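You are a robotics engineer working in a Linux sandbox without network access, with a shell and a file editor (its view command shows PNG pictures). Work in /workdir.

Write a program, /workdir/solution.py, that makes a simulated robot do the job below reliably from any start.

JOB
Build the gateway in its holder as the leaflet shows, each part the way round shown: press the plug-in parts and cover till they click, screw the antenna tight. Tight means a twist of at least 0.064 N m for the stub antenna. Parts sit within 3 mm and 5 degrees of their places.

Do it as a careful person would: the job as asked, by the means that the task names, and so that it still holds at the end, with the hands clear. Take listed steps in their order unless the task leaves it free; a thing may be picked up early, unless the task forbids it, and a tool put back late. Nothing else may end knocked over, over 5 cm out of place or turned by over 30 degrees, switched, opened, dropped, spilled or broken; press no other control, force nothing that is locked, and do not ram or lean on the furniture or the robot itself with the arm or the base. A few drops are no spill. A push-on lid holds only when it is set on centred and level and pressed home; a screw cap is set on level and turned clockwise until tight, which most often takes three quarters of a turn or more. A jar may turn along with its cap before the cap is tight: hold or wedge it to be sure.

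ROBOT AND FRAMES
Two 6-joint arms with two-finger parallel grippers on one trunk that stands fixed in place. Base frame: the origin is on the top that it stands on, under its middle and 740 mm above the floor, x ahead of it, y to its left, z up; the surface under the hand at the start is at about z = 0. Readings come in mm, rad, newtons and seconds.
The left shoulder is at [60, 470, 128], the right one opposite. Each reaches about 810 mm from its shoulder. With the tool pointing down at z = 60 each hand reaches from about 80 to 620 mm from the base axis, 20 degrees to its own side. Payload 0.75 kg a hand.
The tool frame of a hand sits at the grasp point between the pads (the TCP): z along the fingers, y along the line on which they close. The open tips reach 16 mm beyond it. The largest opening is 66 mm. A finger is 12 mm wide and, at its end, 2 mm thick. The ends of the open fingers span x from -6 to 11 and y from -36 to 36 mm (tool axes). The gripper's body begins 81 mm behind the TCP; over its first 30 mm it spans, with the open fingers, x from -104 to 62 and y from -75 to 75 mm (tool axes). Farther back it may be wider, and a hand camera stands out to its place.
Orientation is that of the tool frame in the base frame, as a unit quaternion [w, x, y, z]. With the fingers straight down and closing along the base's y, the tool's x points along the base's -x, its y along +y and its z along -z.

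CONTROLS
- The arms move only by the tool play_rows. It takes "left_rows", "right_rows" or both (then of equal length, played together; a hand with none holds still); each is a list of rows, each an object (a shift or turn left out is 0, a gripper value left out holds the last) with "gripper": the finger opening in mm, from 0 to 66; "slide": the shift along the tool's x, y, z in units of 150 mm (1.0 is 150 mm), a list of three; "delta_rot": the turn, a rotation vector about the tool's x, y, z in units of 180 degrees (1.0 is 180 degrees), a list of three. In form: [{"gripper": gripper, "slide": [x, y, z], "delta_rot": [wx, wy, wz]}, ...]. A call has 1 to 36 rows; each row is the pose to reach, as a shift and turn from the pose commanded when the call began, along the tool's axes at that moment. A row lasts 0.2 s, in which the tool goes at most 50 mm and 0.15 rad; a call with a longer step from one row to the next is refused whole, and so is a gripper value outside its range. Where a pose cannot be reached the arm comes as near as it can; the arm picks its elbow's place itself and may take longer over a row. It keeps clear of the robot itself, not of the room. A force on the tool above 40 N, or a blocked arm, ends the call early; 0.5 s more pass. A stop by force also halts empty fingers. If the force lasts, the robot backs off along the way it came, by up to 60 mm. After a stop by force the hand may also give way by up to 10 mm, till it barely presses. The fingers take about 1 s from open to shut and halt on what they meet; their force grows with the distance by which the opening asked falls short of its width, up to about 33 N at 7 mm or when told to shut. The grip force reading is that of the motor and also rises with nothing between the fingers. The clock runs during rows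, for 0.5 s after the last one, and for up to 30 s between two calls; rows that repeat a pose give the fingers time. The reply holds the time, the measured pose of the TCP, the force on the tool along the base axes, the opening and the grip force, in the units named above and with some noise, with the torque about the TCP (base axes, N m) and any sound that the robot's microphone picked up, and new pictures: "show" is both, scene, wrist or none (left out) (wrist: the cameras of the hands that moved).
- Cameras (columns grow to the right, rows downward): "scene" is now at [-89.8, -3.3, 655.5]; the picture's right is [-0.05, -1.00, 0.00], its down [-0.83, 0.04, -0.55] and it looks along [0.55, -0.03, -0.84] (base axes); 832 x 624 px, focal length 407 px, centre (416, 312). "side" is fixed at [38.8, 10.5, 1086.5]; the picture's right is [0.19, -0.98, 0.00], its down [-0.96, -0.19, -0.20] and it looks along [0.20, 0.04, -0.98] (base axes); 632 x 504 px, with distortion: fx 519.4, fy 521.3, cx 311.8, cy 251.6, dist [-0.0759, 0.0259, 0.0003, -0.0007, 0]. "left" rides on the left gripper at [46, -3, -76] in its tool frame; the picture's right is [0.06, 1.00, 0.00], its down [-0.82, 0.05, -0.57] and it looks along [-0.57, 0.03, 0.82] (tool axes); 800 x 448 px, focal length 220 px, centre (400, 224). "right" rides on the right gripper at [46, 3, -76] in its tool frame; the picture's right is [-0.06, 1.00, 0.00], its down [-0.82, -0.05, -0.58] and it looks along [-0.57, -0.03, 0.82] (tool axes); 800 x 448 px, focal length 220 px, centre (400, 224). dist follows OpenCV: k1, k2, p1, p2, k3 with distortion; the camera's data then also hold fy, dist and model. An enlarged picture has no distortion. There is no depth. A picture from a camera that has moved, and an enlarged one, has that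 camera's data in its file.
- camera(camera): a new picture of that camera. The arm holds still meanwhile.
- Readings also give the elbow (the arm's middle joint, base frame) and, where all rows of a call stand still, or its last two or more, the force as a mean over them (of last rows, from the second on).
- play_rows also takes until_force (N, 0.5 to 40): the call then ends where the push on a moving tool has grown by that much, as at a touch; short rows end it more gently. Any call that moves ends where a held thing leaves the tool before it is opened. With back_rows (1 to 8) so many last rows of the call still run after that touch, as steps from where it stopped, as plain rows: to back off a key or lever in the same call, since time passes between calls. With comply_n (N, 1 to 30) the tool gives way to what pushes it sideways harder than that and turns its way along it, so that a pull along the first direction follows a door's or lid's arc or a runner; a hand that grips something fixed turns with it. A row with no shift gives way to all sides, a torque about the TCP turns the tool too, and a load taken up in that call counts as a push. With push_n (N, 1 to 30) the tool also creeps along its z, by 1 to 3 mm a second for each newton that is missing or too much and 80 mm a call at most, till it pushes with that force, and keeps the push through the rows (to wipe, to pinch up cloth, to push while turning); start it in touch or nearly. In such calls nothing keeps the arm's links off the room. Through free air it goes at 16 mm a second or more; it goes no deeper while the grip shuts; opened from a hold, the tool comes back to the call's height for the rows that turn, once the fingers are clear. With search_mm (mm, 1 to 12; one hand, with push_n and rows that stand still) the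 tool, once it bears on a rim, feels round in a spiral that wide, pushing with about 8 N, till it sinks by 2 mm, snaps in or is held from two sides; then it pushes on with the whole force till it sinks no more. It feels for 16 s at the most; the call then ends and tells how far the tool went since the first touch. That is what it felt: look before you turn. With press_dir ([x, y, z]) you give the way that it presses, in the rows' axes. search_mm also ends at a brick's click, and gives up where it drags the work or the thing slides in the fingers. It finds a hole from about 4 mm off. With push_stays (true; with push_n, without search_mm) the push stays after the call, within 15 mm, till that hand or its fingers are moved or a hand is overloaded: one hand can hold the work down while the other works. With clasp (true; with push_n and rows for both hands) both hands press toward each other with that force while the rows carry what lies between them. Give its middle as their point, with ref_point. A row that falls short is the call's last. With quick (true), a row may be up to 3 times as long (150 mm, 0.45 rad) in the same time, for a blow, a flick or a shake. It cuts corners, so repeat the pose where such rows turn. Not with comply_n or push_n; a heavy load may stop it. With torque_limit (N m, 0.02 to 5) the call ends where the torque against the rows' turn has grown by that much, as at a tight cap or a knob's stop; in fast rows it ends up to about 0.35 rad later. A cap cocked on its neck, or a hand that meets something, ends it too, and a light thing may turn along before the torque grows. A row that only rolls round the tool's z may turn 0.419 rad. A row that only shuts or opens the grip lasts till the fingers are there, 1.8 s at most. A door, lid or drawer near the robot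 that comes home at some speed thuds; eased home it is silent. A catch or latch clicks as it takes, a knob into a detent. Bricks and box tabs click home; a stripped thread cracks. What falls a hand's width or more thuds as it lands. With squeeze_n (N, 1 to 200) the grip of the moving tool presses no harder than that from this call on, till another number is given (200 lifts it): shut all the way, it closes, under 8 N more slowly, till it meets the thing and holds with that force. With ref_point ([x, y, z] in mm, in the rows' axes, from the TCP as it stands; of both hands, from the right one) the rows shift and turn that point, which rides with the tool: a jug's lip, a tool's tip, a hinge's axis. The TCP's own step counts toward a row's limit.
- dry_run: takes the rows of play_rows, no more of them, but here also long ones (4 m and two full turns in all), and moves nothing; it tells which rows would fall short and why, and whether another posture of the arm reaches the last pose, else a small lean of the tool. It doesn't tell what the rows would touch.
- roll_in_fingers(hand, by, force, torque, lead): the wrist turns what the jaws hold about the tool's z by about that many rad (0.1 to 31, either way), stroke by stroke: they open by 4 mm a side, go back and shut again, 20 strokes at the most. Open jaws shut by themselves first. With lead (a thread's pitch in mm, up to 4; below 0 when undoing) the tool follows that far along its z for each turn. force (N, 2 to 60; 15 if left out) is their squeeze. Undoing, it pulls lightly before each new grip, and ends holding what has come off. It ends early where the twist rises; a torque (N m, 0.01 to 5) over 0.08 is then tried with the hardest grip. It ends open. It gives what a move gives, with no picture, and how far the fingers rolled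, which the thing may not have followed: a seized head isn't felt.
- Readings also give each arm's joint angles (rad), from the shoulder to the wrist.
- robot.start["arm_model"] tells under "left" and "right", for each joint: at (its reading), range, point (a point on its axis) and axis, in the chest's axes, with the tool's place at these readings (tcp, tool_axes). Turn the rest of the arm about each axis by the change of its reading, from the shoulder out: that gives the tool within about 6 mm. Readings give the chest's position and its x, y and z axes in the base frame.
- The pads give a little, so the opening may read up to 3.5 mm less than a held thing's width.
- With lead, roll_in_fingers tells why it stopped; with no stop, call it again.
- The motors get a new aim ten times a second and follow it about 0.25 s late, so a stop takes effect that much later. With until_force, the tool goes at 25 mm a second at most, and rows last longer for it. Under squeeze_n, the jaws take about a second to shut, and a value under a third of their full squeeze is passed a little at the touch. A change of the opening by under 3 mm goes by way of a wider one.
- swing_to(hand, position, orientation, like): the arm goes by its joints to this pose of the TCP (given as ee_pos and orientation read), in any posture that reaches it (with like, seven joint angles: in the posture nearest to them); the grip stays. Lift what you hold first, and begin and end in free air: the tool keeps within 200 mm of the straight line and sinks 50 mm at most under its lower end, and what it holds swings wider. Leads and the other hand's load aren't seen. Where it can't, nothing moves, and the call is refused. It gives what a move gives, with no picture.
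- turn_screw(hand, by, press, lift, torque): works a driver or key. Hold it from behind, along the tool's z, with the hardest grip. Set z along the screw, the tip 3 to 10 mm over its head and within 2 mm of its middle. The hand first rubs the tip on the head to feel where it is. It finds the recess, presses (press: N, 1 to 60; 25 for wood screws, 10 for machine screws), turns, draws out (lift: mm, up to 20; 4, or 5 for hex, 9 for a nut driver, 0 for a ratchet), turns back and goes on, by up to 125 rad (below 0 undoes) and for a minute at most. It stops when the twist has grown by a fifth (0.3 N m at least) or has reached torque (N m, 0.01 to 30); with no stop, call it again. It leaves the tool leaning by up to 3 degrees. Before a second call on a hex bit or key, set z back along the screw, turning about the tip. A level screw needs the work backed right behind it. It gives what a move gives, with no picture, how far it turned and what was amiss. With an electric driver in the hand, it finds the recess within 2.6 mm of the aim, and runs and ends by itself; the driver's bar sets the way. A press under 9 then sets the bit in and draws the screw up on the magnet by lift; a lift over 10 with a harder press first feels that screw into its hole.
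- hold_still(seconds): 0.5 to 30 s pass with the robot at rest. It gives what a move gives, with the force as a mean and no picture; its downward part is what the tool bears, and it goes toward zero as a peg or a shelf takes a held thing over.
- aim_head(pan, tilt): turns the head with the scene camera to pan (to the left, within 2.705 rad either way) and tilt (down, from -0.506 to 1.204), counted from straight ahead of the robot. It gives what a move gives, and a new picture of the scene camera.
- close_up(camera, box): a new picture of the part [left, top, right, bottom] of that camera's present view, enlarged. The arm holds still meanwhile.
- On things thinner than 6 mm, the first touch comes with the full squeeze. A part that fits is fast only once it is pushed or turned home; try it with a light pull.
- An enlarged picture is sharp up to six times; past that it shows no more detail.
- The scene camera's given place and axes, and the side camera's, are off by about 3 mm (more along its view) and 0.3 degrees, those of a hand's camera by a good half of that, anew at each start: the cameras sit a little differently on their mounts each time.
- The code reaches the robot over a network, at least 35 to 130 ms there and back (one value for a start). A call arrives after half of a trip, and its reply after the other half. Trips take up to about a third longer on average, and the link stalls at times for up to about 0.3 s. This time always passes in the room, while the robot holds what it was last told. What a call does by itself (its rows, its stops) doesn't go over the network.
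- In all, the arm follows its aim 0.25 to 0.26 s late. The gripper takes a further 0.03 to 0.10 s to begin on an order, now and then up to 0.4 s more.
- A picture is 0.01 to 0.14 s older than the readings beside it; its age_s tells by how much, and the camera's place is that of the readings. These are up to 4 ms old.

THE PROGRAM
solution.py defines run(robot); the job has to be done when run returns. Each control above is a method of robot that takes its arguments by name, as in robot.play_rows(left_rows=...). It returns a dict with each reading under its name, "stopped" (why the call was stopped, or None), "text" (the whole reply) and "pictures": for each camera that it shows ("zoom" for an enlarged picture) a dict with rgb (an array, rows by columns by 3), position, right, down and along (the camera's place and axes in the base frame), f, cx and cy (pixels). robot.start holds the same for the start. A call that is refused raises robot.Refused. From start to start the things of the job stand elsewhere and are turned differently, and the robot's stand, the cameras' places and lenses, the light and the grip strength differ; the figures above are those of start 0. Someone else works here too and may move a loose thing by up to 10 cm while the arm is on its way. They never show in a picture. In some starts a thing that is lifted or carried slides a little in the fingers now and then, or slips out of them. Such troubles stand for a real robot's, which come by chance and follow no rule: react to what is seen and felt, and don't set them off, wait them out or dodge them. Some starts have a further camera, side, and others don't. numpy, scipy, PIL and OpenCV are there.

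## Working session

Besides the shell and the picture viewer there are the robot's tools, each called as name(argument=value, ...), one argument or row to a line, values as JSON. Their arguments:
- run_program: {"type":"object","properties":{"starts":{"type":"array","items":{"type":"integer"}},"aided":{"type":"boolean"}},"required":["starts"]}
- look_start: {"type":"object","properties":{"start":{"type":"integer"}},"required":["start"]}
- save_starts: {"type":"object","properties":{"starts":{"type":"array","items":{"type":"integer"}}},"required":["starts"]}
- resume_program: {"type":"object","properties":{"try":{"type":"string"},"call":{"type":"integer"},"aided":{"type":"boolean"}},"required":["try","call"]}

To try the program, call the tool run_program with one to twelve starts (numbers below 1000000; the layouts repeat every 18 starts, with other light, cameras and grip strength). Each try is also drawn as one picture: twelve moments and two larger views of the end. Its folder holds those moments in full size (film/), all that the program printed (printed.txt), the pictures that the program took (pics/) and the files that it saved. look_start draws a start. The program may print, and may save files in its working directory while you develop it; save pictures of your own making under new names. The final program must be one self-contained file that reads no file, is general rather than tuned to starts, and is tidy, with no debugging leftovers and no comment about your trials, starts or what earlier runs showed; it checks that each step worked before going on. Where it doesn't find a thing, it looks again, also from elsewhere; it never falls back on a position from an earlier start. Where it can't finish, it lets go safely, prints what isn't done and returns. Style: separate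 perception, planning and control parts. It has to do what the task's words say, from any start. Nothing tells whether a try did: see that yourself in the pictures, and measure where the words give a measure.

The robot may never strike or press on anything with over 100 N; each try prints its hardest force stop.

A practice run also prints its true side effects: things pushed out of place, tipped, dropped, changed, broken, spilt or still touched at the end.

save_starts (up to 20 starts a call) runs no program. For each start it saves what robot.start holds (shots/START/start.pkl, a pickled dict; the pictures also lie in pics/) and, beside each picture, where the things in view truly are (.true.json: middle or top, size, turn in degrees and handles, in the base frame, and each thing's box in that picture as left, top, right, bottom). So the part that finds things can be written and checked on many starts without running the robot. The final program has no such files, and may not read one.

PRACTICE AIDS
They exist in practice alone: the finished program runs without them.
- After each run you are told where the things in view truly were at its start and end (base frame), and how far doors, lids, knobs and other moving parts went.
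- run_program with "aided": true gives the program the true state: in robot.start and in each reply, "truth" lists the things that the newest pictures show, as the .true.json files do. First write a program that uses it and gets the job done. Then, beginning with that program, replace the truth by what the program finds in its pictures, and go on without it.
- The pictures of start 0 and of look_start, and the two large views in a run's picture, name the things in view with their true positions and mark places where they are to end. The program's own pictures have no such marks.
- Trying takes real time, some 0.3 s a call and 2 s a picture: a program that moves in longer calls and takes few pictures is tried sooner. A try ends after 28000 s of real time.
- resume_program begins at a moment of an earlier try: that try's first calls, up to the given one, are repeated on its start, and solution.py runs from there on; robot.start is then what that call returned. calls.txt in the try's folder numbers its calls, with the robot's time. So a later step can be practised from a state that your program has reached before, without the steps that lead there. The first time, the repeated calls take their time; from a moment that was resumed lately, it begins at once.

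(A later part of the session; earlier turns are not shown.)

View /workdir/view/sheet0.png

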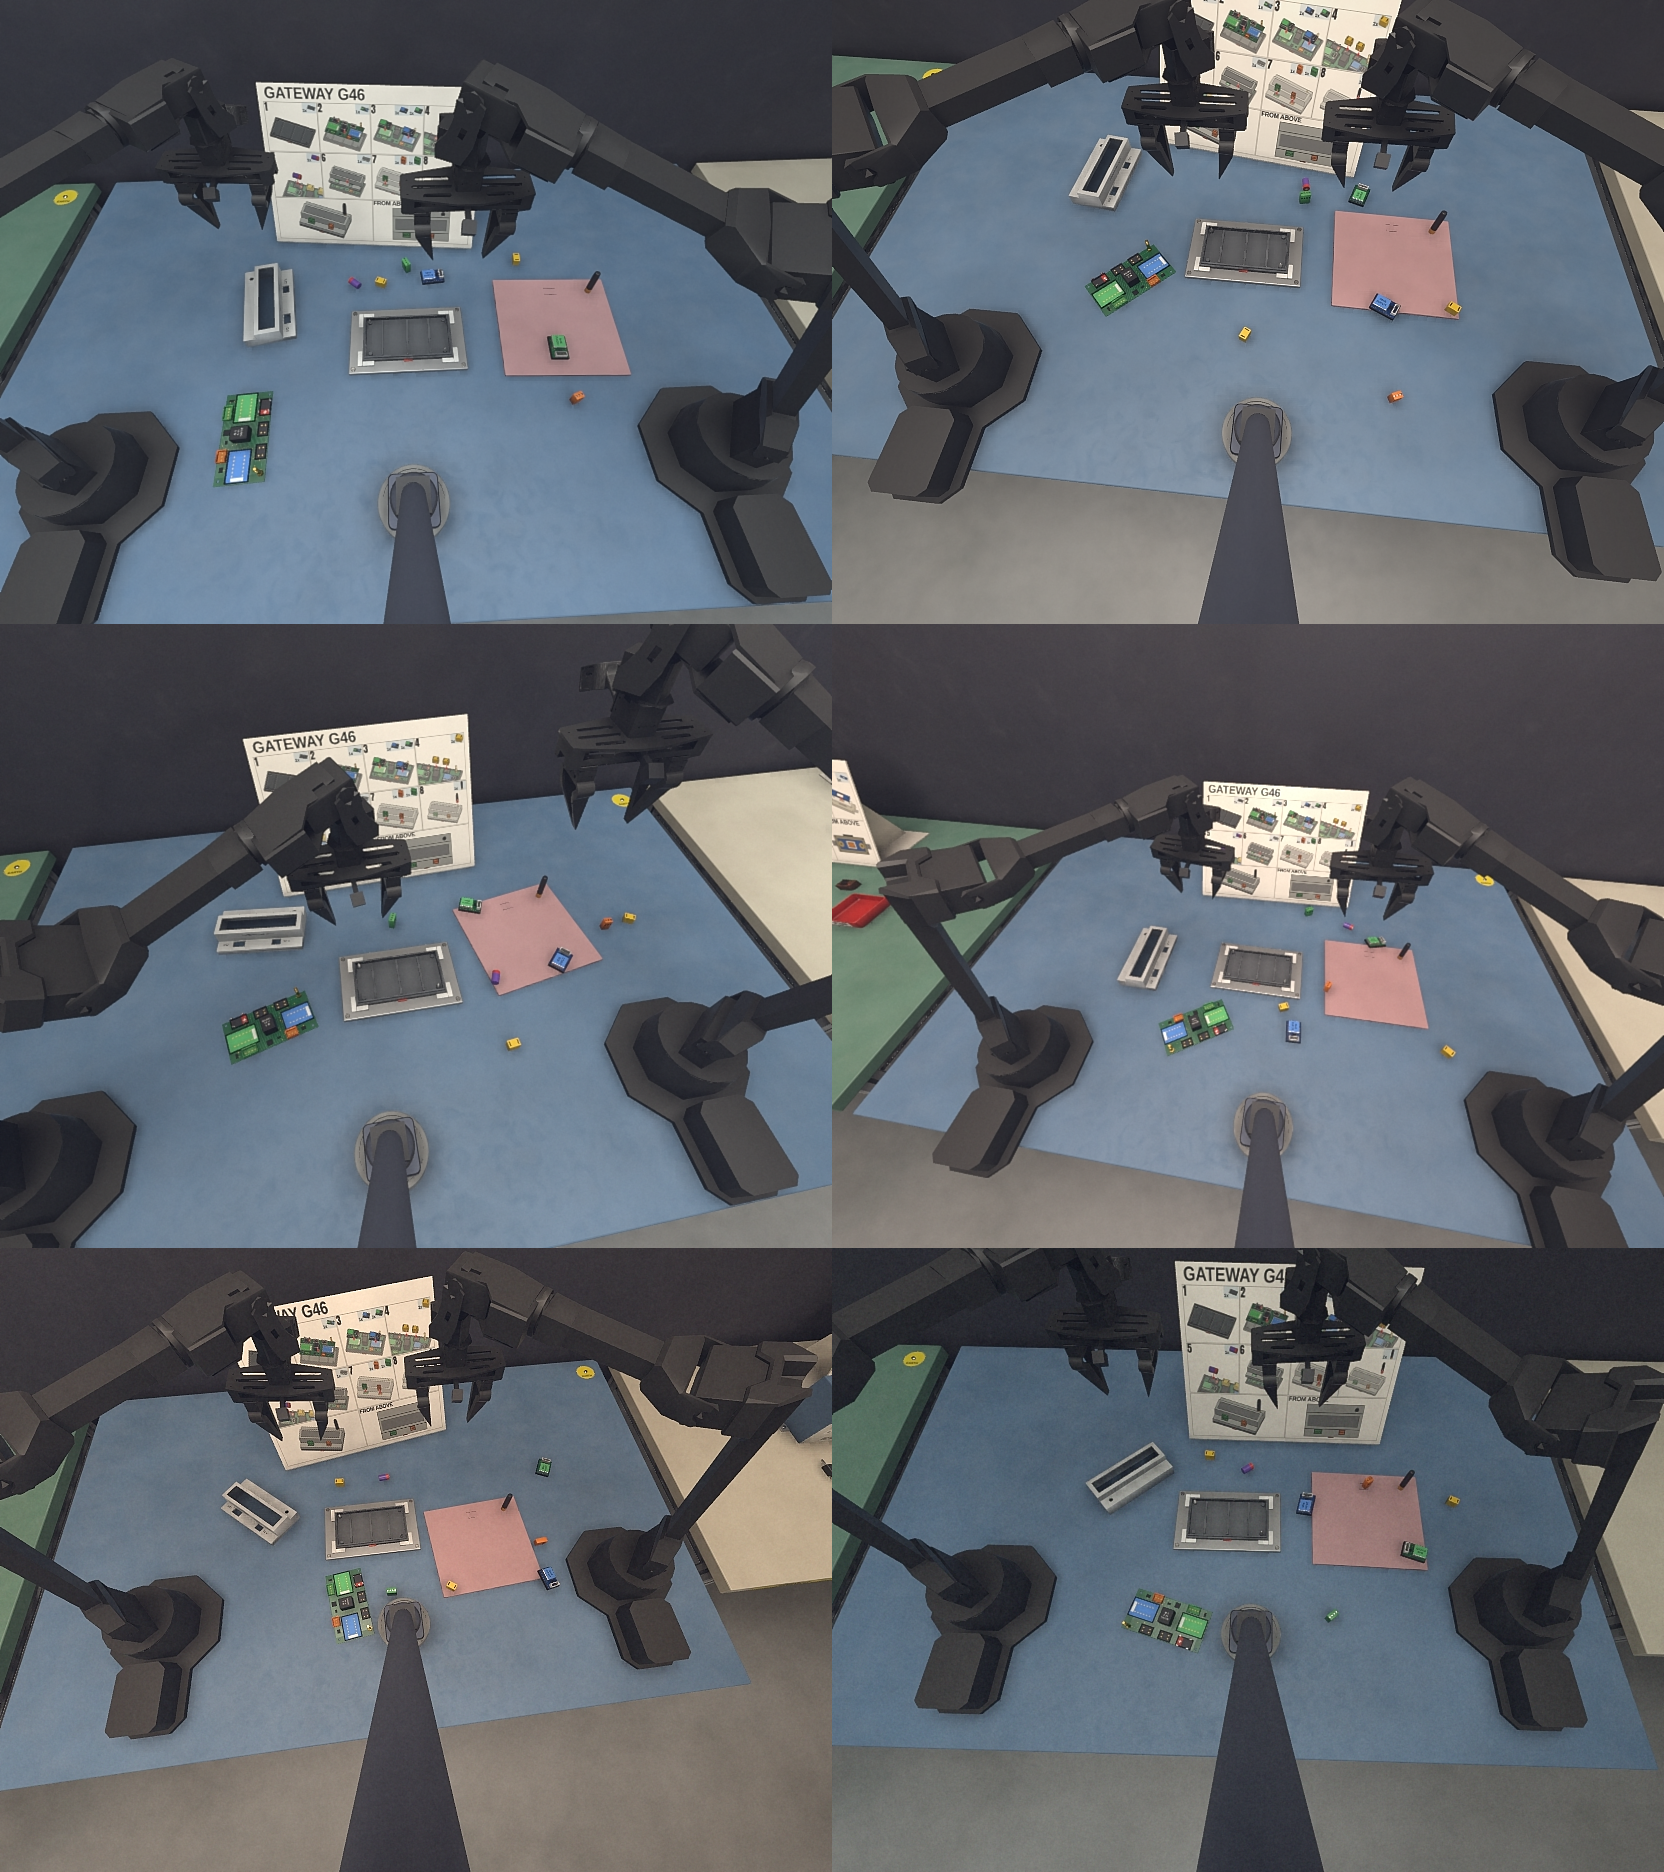

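View /workdir/view/sheet1.png

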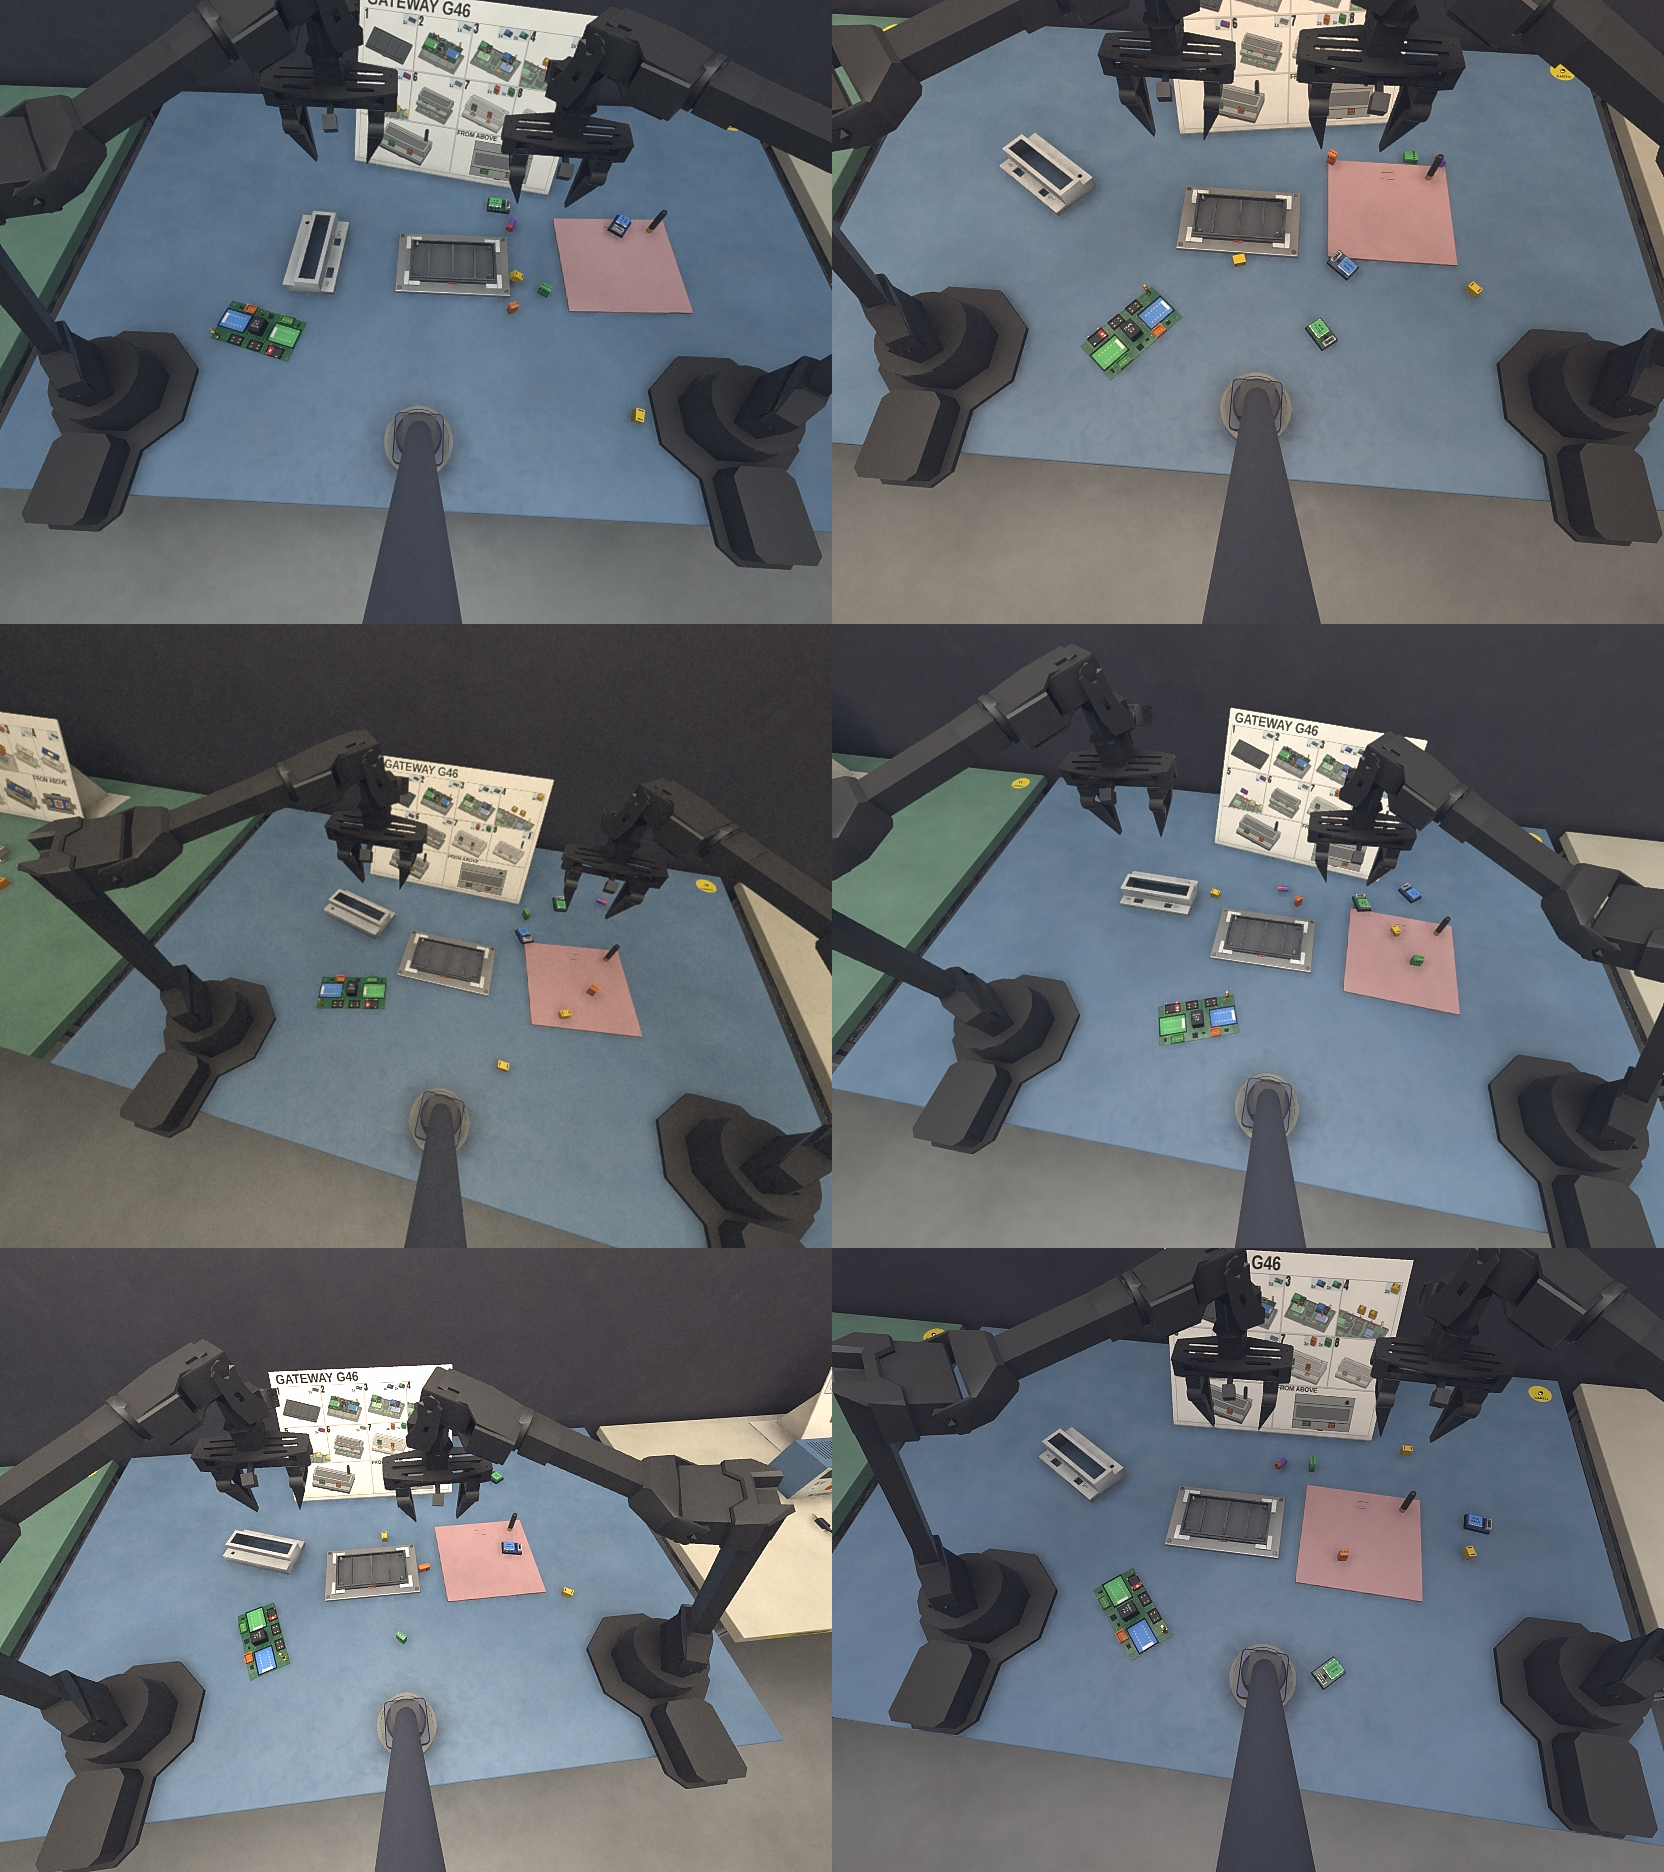

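View /workdir/view/sheet2.png

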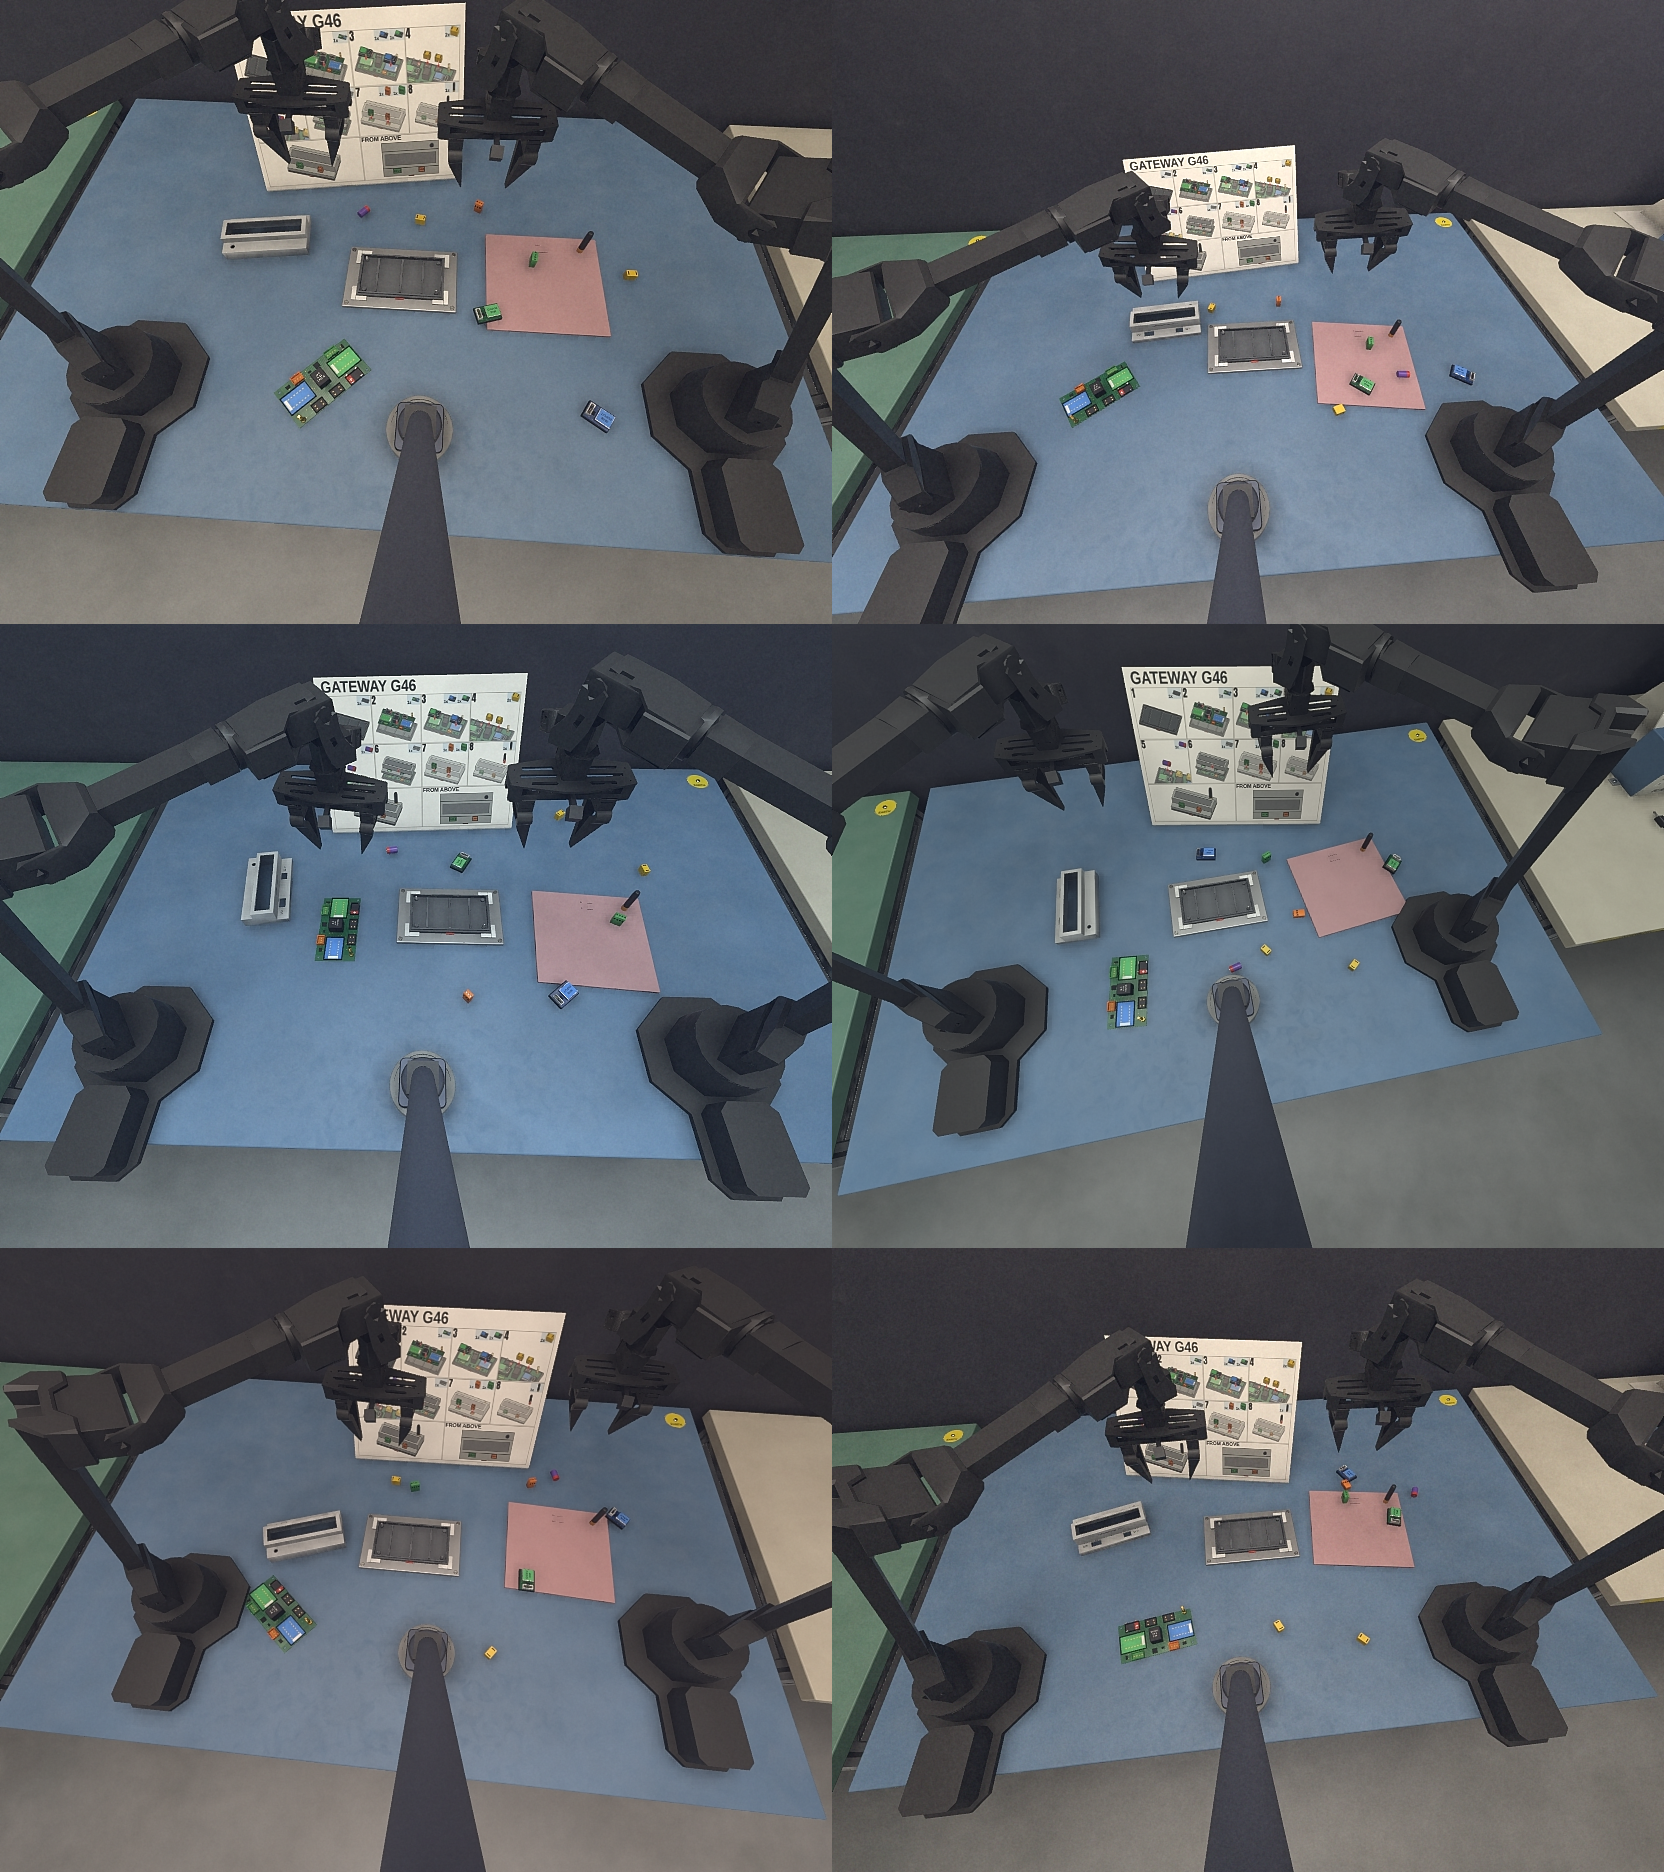

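```bash
cd /workdir; python3 -c "
import json,glob
from collections import defaultdict
D=defaultdict(list)
for s in range(18):
    seen={}
    for f in sorted(glob.glob(f'shots/{s}/pics/*.true.json')):
        for t in json.load(open(f))['things']:
            seen[(t['name'],tuple(t['centre']))]=t
    for k,t in seen.items(): D[t['name']].append((s,t))
for n,l in D.items():
    print(n)
    for s,t in l: print('  ',s,*[int(v) for v in t['centre']],'|',*[int(v) for v in t['size']],'|',int(t['yaw']),t['tilt'],*[int(v) for v in t['foot_top_z']],{k:v for k,v in t.items() if k not in ('name','centre','size','yaw','tilt','foot_top_z','box')} or '')
"
```

```text
main board
   0 116 268 16 | 147 77 32 | -177 0 0 32 
   1 253 252 16 | 147 77 32 | -46 0 0 32 
   2 230 179 16 | 147 77 32 | -73 0 0 32 
   3 168 165 16 | 147 77 32 | 122 0 0 32 
   4 61 110 16 | 147 77 32 | -172 0 0 32 
   5 27 151 16 | 147 77 32 | 74 0 0 32 
   6 178 285 16 | 147 77 32 | 75 0 0 32 
   7 111 204 16 | 147 77 32 | -41 0 0 32 
   8 200 236 16 | 147 77 32 | 104 0 0 32 
   9 132 147 16 | 147 77 32 | -71 0 0 32 
   10 194 277 16 | 147 77 32 | -161 0 0 32 
   11 83 231 16 | 147 77 32 | -139 0 0 32 
   12 74 167 16 | 147 77 32 | 135 0 0 32 
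   13 237 282 16 | 147 77 32 | 123 0 0 32 
   14 298 173 16 | 147 77 32 | -179 0 0 32 
   15 67 207 16 | 147 77 32 | 175 0 0 32 
   16 56 297 16 | 147 77 32 | -130 0 0 32 
   17 119 158 16 | 147 77 32 | -81 0 0 32 
radio module
   0 247 -271 13 | 46 32 14 | 177 0 6 20 
   1 488 -164 7 | 46 32 14 | -19 0 0 14 
   2 423 -220 13 | 46 32 14 | -112 0 6 20 
   3 453 -238 11 | 46 32 14 | -73 12 0 23 
   4 346 -386 7 | 46 32 14 | -26 0 0 14 
   5 170 -311 13 | 46 32 14 | 71 0 6 20 
   6 477 -143 7 | 46 32 14 | -97 0 0 14 
   7 129 -96 7 | 46 32 14 | -142 0 0 14 
   8 580 -203 7 | 46 32 14 | 7 0 0 14 
   9 460 -156 11 | 46 32 14 | 15 8 0 21 
   10 609 -303 7 | 46 32 14 | 33 0 0 14 
   11 27 -103 7 | 46 32 14 | 132 0 0 14 
   12 214 -111 13 | 46 32 14 | 107 0 6 20 
   13 215 -274 13 | 46 32 14 | 51 0 6 20 
   14 471 -78 7 | 46 32 14 | -29 0 0 14 
   15 253 -423 11 | 46 32 14 | -45 8 0 22 
   16 167 -192 13 | 46 32 14 | 177 0 6 20 
   17 344 -394 13 | 46 32 14 | 161 0 6 20 
input module
   0 424 -56 7 | 46 32 14 | -85 0 0 14 
   1 238 -202 13 | 46 32 14 | -117 0 6 20 
   2 267 -354 13 | 46 32 14 | -44 0 6 20 
   3 186 -44 7 | 46 32 14 | -178 0 0 14 
   4 63 -316 11 | 46 32 14 | -167 13 0 22 
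   5 270 -106 11 | 46 32 14 | -13 11 0 21 
   6 431 -377 15 | 46 32 14 | 146 4 6 23 
   7 253 -130 11 | 46 32 14 | 51 8 0 22 
   8 447 -118 11 | 46 32 14 | -156 9 0 21 
   9 512 -268 7 | 46 32 14 | 39 0 0 14 
   10 356 -283 13 | 46 32 14 | -101 0 6 20 
   11 338 -367 7 | 46 32 14 | -98 0 0 14 
   12 43 -287 7 | 46 32 14 | 56 0 0 14 
   13 225 -501 7 | 46 32 14 | -124 0 0 14 
   14 163 -252 10 | 46 32 14 | 129 7 0 21 
   15 364 6 7 | 46 32 14 | 80 0 0 14 
   16 336 -400 10 | 46 32 14 | 52 7 0 21 
   17 494 -318 7 | 46 32 14 | 28 0 0 14 
relay
   0 458 -233 8 | 20 13 16 | 176 0 0 16 
   0 411 48 8 | 20 13 16 | 66 0 0 16 
   1 162 34 8 | 20 13 16 | 155 0 0 16 
   1 244 -317 14 | 20 13 16 | 58 0 6 22 
   2 338 -528 8 | 20 13 16 | -120 0 0 16 
   2 125 -217 8 | 20 13 16 | 97 0 0 16 
   3 237 -19 8 | 20 13 16 | -68 0 0 16 
   3 188 -356 8 | 20 13 16 | -131 0 0 16 
   4 69 -107 14 | 20 13 16 | 54 0 6 22 
   4 360 116 8 | 20 13 16 | -94 0 0 16 
   5 285 -407 8 | 20 13 16 | 62 0 0 16 
   5 385 97 8 | 20 13 16 | -94 0 0 16 
   6 58 -340 8 | 20 13 16 | -16 0 0 16 
   6 303 -166 12 | 20 13 16 | 79 28 0 24 
   7 249 45 7 | 20 13 16 | 107 90 0 13 
   7 225 -344 8 | 20 13 16 | 45 0 0 16 
   8 258 -210 14 | 20 13 16 | -68 0 6 22 
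   8 124 -98 8 | 20 13 16 | 86 0 0 16 
   9 390 -225 15 | 20 13 16 | -150 10 6 24 
   9 431 179 8 | 20 13 16 | 75 0 0 16 
   10 226 -373 8 | 20 13 16 | 59 0 0 16 
   10 424 16 8 | 20 13 16 | 0 0 0 16 
   11 494 -240 8 | 20 13 16 | -87 0 0 16 
   11 271 -344 8 | 20 13 16 | -162 0 0 16 
   12 313 -384 8 | 20 13 16 | -90 0 0 16 
   12 420 22 8 | 20 13 16 | -100 0 0 16 
   13 163 -211 7 | 20 13 16 | 106 90 0 13 
   13 445 45 8 | 20 13 16 | 154 0 0 16 
   14 454 -475 8 | 20 13 16 | -170 0 0 16 
   14 621 -320 8 | 20 13 16 | -51 0 0 16 
   15 98 -85 8 | 20 13 16 | 35 0 0 16 
   15 32 -258 8 | 20 13 16 | 130 0 0 16 
   16 391 103 8 | 20 13 16 | 86 0 0 16 
   16 16 -119 8 | 20 13 16 | -40 0 0 16 
   17 67 -242 8 | 20 13 16 | -135 0 0 16 
   17 109 -84 8 | 20 13 16 | 24 0 0 16 
backup cell
   0 413 101 7 | 25 14 14 | 47 0 0 14 
   1 502 -55 7 | 25 14 14 | -173 0 0 14 
   2 250 -223 13 | 25 14 14 | -21 0 6 20 
   3 500 -172 7 | 25 14 14 | -113 0 0 14 
   4 363 9 7 | 25 14 14 | -84 0 0 14 
   5 355 15 7 | 25 14 14 | -54 0 0 14 
   6 425 -165 7 | 25 14 14 | 155 0 0 14 
   7 489 -313 11 | 25 14 14 | 5 18 0 22 
   8 616 -311 7 | 25 14 14 | -112 0 0 14 
   9 475 26 7 | 25 14 14 | 94 0 0 14 
   10 509 -44 7 | 25 14 14 | 22 0 0 14 
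   11 427 12 7 | 25 14 14 | 144 0 0 14 
   12 434 140 7 | 25 14 14 | -40 0 0 14 
   13 230 -368 13 | 25 14 14 | -96 0 6 20 
   14 503 77 7 | 25 14 14 | 100 0 0 14 
   15 73 -15 7 | 25 14 14 | 104 0 0 14 
   16 443 -270 7 | 25 14 14 | -166 0 0 14 
   17 414 -470 7 | 25 14 14 | 154 0 0 14 
gateway cover
   0 366 261 19 | 160 90 38 | 9 0 0 38 
   1 486 351 19 | 160 90 38 | -8 0 0 38 
   2 431 197 19 | 160 90 38 | -95 0 0 38 
   3 319 321 19 | 160 90 38 | -2 0 0 38 
   4 301 302 19 | 160 90 38 | -132 0 0 38 
   5 324 260 19 | 160 90 38 | 131 0 0 38 
   6 336 205 19 | 160 90 38 | -3 0 0 38 
   7 399 411 19 | 160 90 38 | -126 0 0 38 
   8 413 297 19 | 160 90 38 | 74 0 0 38 
   9 408 305 19 | 160 90 38 | -92 0 0 38 
   10 412 298 19 | 160 90 38 | 70 0 0 38 
   11 367 408 19 | 160 90 38 | -123 0 0 38 
   12 359 322 19 | 160 90 38 | 98 0 0 38 
   13 408 154 19 | 160 90 38 | -85 0 0 38 
   14 384 330 19 | 160 90 38 | 8 0 0 38 
   15 274 307 19 | 160 90 38 | -180 0 0 38 
   16 227 279 19 | 160 90 38 | 108 0 0 38 
   17 383 267 19 | 160 90 38 | -75 0 0 38 
signal terminal
   0 449 -4 13 | 20 11 25 | -156 0 0 25 
   1 464 -54 13 | 20 11 25 | 103 0 0 25 
   2 410 -57 13 | 20 11 25 | -22 0 0 25 
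   3 533 -65 13 | 20 11 25 | -64 0 0 25 
   4 73 18 13 | 20 11 25 | 87 0 0 25 
   5 40 -144 13 | 20 11 25 | 129 0 0 25 
   6 277 -216 13 | 20 11 25 | -122 0 0 25 
   7 497 -261 6 | 20 11 25 | -179 90 0 11 
   8 516 -117 13 | 20 11 25 | -152 0 0 25 
   9 321 -263 19 | 20 11 25 | -92 0 6 31 
   10 162 -4 13 | 20 11 25 | 44 0 0 25 
   11 429 -50 13 | 20 11 25 | 3 0 0 25 
   12 330 -199 19 | 20 11 25 | 171 0 6 31 
   13 309 -316 19 | 20 11 25 | -14 0 6 31 
   14 319 -382 19 | 20 11 25 | -117 0 6 31 
   15 323 -133 13 | 20 11 25 | 114 0 0 25 
   16 376 57 13 | 20 11 25 | 108 0 0 25 
   17 409 -290 19 | 20 11 25 | 179 0 6 31 
power terminal
   0 150 -278 13 | 15 11 25 | 110 0 0 25 
   1 80 -210 13 | 15 11 25 | 112 0 0 25 
   2 330 -474 13 | 15 11 25 | -93 0 0 25 
   3 298 -114 19 | 15 11 25 | 151 0 6 31 
   4 149 -322 8 | 15 11 25 | 95 90 0 15 
   5 317 -233 21 | 15 11 25 | 124 0 8 33 
   6 238 -156 13 | 15 11 25 | -68 0 0 25 
   7 472 -109 19 | 15 11 25 | -117 0 6 31 
   8 327 -267 19 | 15 11 25 | -120 0 6 31 
   9 439 -12 13 | 15 11 25 | -49 0 0 25 
   10 325 -70 8 | 15 11 25 | 105 90 0 15 
   11 230 -116 19 | 15 11 25 | 97 0 6 31 
   12 458 -97 13 | 15 11 25 | -118 0 0 25 
   13 453 -124 13 | 15 11 25 | 174 0 0 25 
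   14 154 -79 13 | 15 11 25 | 42 0 0 25 
   15 169 -175 6 | 15 11 25 | 175 90 0 11 
   16 411 -211 13 | 15 11 25 | 106 0 0 25 
   17 458 -308 6 | 15 11 25 | 105 90 0 11 
stub antenna
   0 371 -360 35 | 12 12 58 | -92 0 6 64 
   1 410 -299 35 | 12 12 58 | -91 0 6 64 
   2 428 -370 35 | 12 12 58 | -79 0 6 64 
   3 415 -295 35 | 12 12 58 | -90 0 6 64 
   4 242 -260 35 | 12 12 58 | -86 0 6 64 
   5 316 -306 35 | 12 12 58 | -92 0 6 64 
   6 426 -436 35 | 12 12 58 | -88 0 6 64 
   7 450 -290 35 | 12 12 58 | -90 0 6 64 
   8 426 -307 35 | 12 12 58 | -82 0 6 64 
   9 404 -315 35 | 12 12 58 | -93 0 6 64 
   10 415 -295 35 | 12 12 58 | -90 0 6 64 
   11 348 -228 35 | 12 12 58 | -92 0 6 64 
   12 365 -295 35 | 12 12 58 | -90 0 6 64 
   13 335 -379 35 | 12 12 58 | -97 0 6 64 
   14 353 -408 35 | 12 12 58 | -94 0 6 64 
   15 306 -368 35 | 12 12 58 | -83 0 6 64 
   16 318 -343 35 | 12 12 58 | -93 0 6 64 
   17 394 -390 35 | 12 12 58 | -98 0 6 64 
gateway housing
   0 279 0 16 | 160 92 16 | -90 0 8 24 
   1 329 50 16 | 160 92 16 | -90 0 8 24 
   2 279 -50 16 | 160 92 16 | -90 0 8 24 
   3 329 50 16 | 160 92 16 | -90 0 8 24 
   4 229 50 16 | 160 92 16 | -90 0 8 24 
   5 229 50 16 | 160 92 16 | -90 0 8 24 
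   6 329 -50 16 | 160 92 16 | -90 0 8 24 
   7 329 50 16 | 160 92 16 | -90 0 8 24 
   8 329 50 16 | 160 92 16 | -90 0 8 24 
   9 329 50 16 | 160 92 16 | -90 0 8 24 
   10 329 50 16 | 160 92 16 | -90 0 8 24 
   11 279 100 16 | 160 92 16 | -90 0 8 24 
   12 279 50 16 | 160 92 16 | -90 0 8 24 
   13 329 -50 16 | 160 92 16 | -90 0 8 24 
   14 329 -50 16 | 160 92 16 | -90 0 8 24 
   15 229 0 16 | 160 92 16 | -90 0 8 24 
   16 229 50 16 | 160 92 16 | -90 0 8 24 
   17 329 -50 16 | 160 92 16 | -90 0 8 24 
gateway leaflet
   0 613 55 133 | 420 193 265 | -96 0 0 265 
   1 659 42 133 | 420 193 265 | -98 0 0 265 
   2 625 -46 133 | 420 193 265 | -87 0 0 265 
   3 665 38 133 | 420 193 265 | -89 0 0 265 
   4 550 60 133 | 420 193 265 | -79 0 0 265 
   5 527 -65 133 | 420 193 265 | -90 0 0 265 
   6 646 -59 133 | 420 193 265 | -101 0 0 265 
   7 647 -11 133 | 420 193 265 | -81 0 0 265 
   8 655 110 133 | 420 193 265 | -91 0 0 265 
   9 664 -4 133 | 420 193 265 | -99 0 0 265 
   10 663 34 133 | 420 193 265 | -91 0 0 265 
   11 605 43 133 | 420 193 265 | -88 0 0 265 
   12 606 161 133 | 420 193 265 | -81 0 0 265 
   13 671 19 133 | 420 193 265 | -84 0 0 265 
   14 665 14 133 | 420 193 265 | -87 0 0 265 
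   15 533 -97 133 | 420 193 265 | -100 0 0 265 
   16 553 2 133 | 420 193 265 | -89 0 0 265 
   17 612 25 133 | 420 193 265 | -100 0 0 265 
kitting mat
   0 299 -282 8 | 220 210 15 | -92 0 0 15 
   1 337 -223 8 | 220 210 15 | -91 0 0 15 
   2 341 -310 8 | 220 210 15 | -79 0 0 15 
   3 340 -220 8 | 220 210 15 | -90 0 0 15 
   4 162 -190 8 | 220 210 15 | -86 0 0 15 
   5 243 -228 8 | 220 210 15 | -92 0 0 15 
   6 348 -364 8 | 220 210 15 | -88 0 0 15 
   7 375 -215 8 | 220 210 15 | -90 0 0 15 
   8 342 -242 8 | 220 210 15 | -82 0 0 15 
   9 334 -235 8 | 220 210 15 | -93 0 0 15 
   10 340 -220 8 | 220 210 15 | -90 0 0 15 
   11 275 -151 8 | 220 210 15 | -92 0 0 15 
   12 290 -220 8 | 220 210 15 | -90 0 0 15 
   13 271 -294 8 | 220 210 15 | -97 0 0 15 
   14 284 -327 8 | 220 210 15 | -94 0 0 15 
   15 223 -302 8 | 220 210 15 | -83 0 0 15 
   16 248 -263 8 | 220 210 15 | -93 0 0 15 
   17 330 -305 8 | 220 210 15 | -98 0 0 15 
```

look_start(
  start=7,
)

```text
time_s: 0.0
left_ee_pos: [331.1, 121.0, 213.0]
left_orientation: [-0.007, 0.004, 1.0, 0.009]
left_wrist_force: [-0.2, 0.0, 0.5]
left_torque: [-0.01, 0.01, 0.0]
left_finger_gap: 65.9
left_finger_force: 0.1
left_joint angles: [0.909, 0.305, 0.0, 1.211, 0.002, 1.649, 0.902]
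left_elbow: [150.0, 354.0, 395.9]
right_ee_pos: [274.4, -89.4, 275.5]
right_orientation: [-0.006, -0.004, 1.0, -0.01]
right_wrist_force: [-0.5, -0.2, 0.6]
right_torque: [0.03, -0.02, -0.01]
right_finger_gap: 65.9
right_finger_force: 0.1
right_joint angles: [1.058, 0.328, 0.0, 0.963, 0.0, 1.873, 1.049]
right_elbow: [135.1, -336.0, 392.9]
chest position: [-0.1, -0.2, 127.8]
chest axes: [[1.0, -0.0002, 0.0], [0.0002, 1.0, 0.0], [0.0, 0.0, 1.0]]
head pan, tilt: [0.079, 1.178]
pictures: runs/002_start7/pics/000_scene.png, runs/002_start7/pics/000_right.png, runs/002_start7/pics/000_left.png, runs/002_start7/pics/000_side.png
```

```bash
cd /workdir; cat > solution.py <<'EOF'
import numpy as np, pickle, time
from scipy.spatial.transform import Rotation as Rot
from PIL import Image

def quat2R(q): return Rot.from_quat([q[1],q[2],q[3],q[0]]).as_matrix()
def R2quat(R):
    q=Rot.from_matrix(R).as_quat(); return [float(q[3]),float(q[0]),float(q[1]),float(q[2])]
def proj(c,p):
    d=np.array(p,float)-c['position']
    return np.array([c['cx']+c['f']*d@c['right']/(d@c['along']), c['cy']+c['f']*d@c['down']/(d@c['along'])])
def run(robot):
    s=robot.start
    print({k:v for k,v in s.items() if k not in('pictures','arm_model','text')})
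    print([m for m in dir(robot) if not m.startswith('_')])
    Rd=np.diag([-1.,1,-1])
    r=robot.swing_to(hand='left',position=[250,480,300],orientation=R2quat(Rd))
    print(r['text'])
    r=robot.swing_to(hand='right',position=[280,-520,300],orientation=R2quat(Rd))
    print(r['text'])
    r=robot.camera(camera='scene')
    print(r['text'])
    c=r['pictures']['scene']
    def zoom(name,box):
        t=time.time()
        r=robot.close_up(camera='scene',box=[int(b) for b in box])
        z=r['pictures']['zoom']
        print(name,box,r['text'][-300:],{k:(v if k!='rgb' else v.shape) for k,v in z.items()},time.time()-t)
        Image.fromarray(z['rgb']).save(name+'.png')
    zoom('leaf',[250,78,480,255])
    for i,(x,y) in enumerate([(255,95),(365,95),(255,145),(365,145),(265,190),(365,190)]):
        zoom(f'leaf{i}',[x,y,x+115,y+70])
    for i,t in enumerate(r['truth']):
        if t['name'] in('gateway leaflet','kitting mat'): continue
        b=t['box']; cx=(b[0]+b[2])/2; cy=(b[1]+b[3])/2
        zoom(f"t{i}_{t['name'].replace(' ','_')}",[cx-69,cy-52,cx+69,cy+52])
EOF
```

```text
(no output)
```

run_program(
  starts=[0],
  aided=true,
)

```text
start 0: the program crashed; ended at 7 s after 10 calls; force stops 0; side effects: none; picture: runs/003_start0/film.png
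truly, at the start (base frame, mm): main board middle [116.0, 268.0, 16.0], turned -177.0 degrees; radio module middle [247.0, -271.0, 13.0], turned 177.0 degrees; input module middle [424.0, -56.0, 7.0], turned -85.0 degrees; relay middle [458.0, -233.0, 8.0], turned 176.0 degrees; relay middle [411.0, 48.0, 8.0], turned 66.0 degrees; backup cell middle [413.0, 101.0, 7.0], turned 47.0 degrees; gateway cover middle [366.0, 261.0, 19.0], turned 9.0 degrees; signal terminal middle [449.0, -4.0, 13.0], turned -156.0 degrees; power terminal middle [150.0, -278.0, 13.0], turned 110.0 degrees; stub antenna middle [371.0, -360.0, 35.0], turned -92.0 degrees; gateway housing middle [279.0, 0.0, 16.0], turned -90.0 degrees; gateway leaflet middle [613.0, 55.0, 133.0], turned -96.0 degrees; kitting mat middle [299.0, -282.0, 8.0], turned -92.0 degrees
truly, at the end (base frame, mm): main board middle [116.0, 268.0, 16.0], turned -177.0 degrees; radio module middle [247.0, -271.0, 13.0], turned 177.0 degrees; input module middle [424.0, -56.0, 7.0], turned -85.0 degrees; relay middle [458.0, -233.0, 8.0], turned 176.0 degrees; relay middle [411.0, 48.0, 8.0], turned 66.0 degrees; backup cell middle [413.0, 101.0, 7.0], turned 47.0 degrees; gateway cover middle [366.0, 261.0, 19.0], turned 9.0 degrees; signal terminal middle [449.0, -4.0, 13.0], turned -156.0 degrees; power terminal middle [150.0, -278.0, 13.0], turned 110.0 degrees; stub antenna middle [371.0, -360.0, 35.0], turned -92.0 degrees; kitting mat middle [299.0, -282.0, 8.0], turned -92.0 degrees
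: 0.034, 'rgb': (624, 832, 3)} 1.069140911102295
leaf0 [255, 95, 370, 165] 7.23 times; it has an f, cx and cy of its own {'position': array([-89.8,  -3.3, 655.5]), 'right': array([-0.0473, -0.9989,  0.    ]), 'down': array([-0.8351,  0.0395, -0.5487]), 'along': array([ 0.5481, -0.026 , -0.836 ]), 'f': 2947.5, 'cx': 1164.8, 'cy': 1628.7, 'age_s': 0.034, 'rgb': (624, 832, 3)} 1.2574200630187988
leaf1 [365, 95, 480, 165] 7.23 times; it has an f, cx and cy of its own {'position': array([-89.8,  -3.3, 655.5]), 'right': array([-0.0473, -0.9989,  0.    ]), 'down': array([-0.8351,  0.0395, -0.5487]), 'along': array([ 0.5481, -0.026 , -0.836 ]), 'f': 2947.5, 'cx': 369.0, 'cy': 1628.7, 'age_s': 0.035, 'rgb': (624, 832, 3)} 1.222066879272461
leaf2 [255, 145, 370, 215] 7.23 times; it has an f, cx and cy of its own {'position': array([-89.8,  -3.3, 655.5]), 'right': array([-0.0473, -0.9989,  0.    ]), 'down': array([-0.8351,  0.0395, -0.5487]), 'along': array([ 0.5481, -0.026 , -0.836 ]), 'f': 2947.5, 'cx': 1164.8, 'cy': 1267.0, 'age_s': 0.022, 'rgb': (624, 832, 3)} 1.306136131286621
leaf3 [365, 145, 480, 215] 7.23 times; it has an f, cx and cy of its own {'position': array([-89.8,  -3.3, 655.5]), 'right': array([-0.0473, -0.9989,  0.    ]), 'down': array([-0.8351,  0.0395, -0.5487]), 'along': array([ 0.5481, -0.026 , -0.836 ]), 'f': 2947.5, 'cx': 369.0, 'cy': 1267.0, 'age_s': 0.022, 'rgb': (624, 832, 3)} 1.2315521240234375
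leaf4 [265, 190, 380, 260] 7.23 times; it has an f, cx and cy of its own {'position': array([-89.8,  -3.3, 655.5]), 'right': array([-0.0473, -0.9989,  0.    ]), 'down': array([-0.8351,  0.0395, -0.5487]), 'along': array([ 0.5481, -0.026 , -0.836 ]), 'f': 2947.5, 'cx': 1092.5, 'cy': 941.4, 'age_s': 0.023, 'rgb': (624, 832, 3)} 1.2430756092071533
leaf5 [365, 190, 480, 260] 7.23 times; it has an f, cx and cy of its own {'position': array([-89.8,  -3.3, 655.5]), 'right': array([-0.0473, -0.9989,  0.    ]), 'down': array([-0.8351,  0.0395, -0.5487]), 'along': array([ 0.5481, -0.026 , -0.836 ]), 'f': 2947.5, 'cx': 369.0, 'cy': 941.4, 'age_s': 0.043, 'rgb': (624, 832, 3)} 0.9873340129852295
Traceback (most recent call last):
  File "solution.py", line 34, in run
    b=t['box']; cx=(b[0]+b[2])/2; cy=(b[1]+b[3])/2
      ~^^^^^^^
KeyError: 'box'
```

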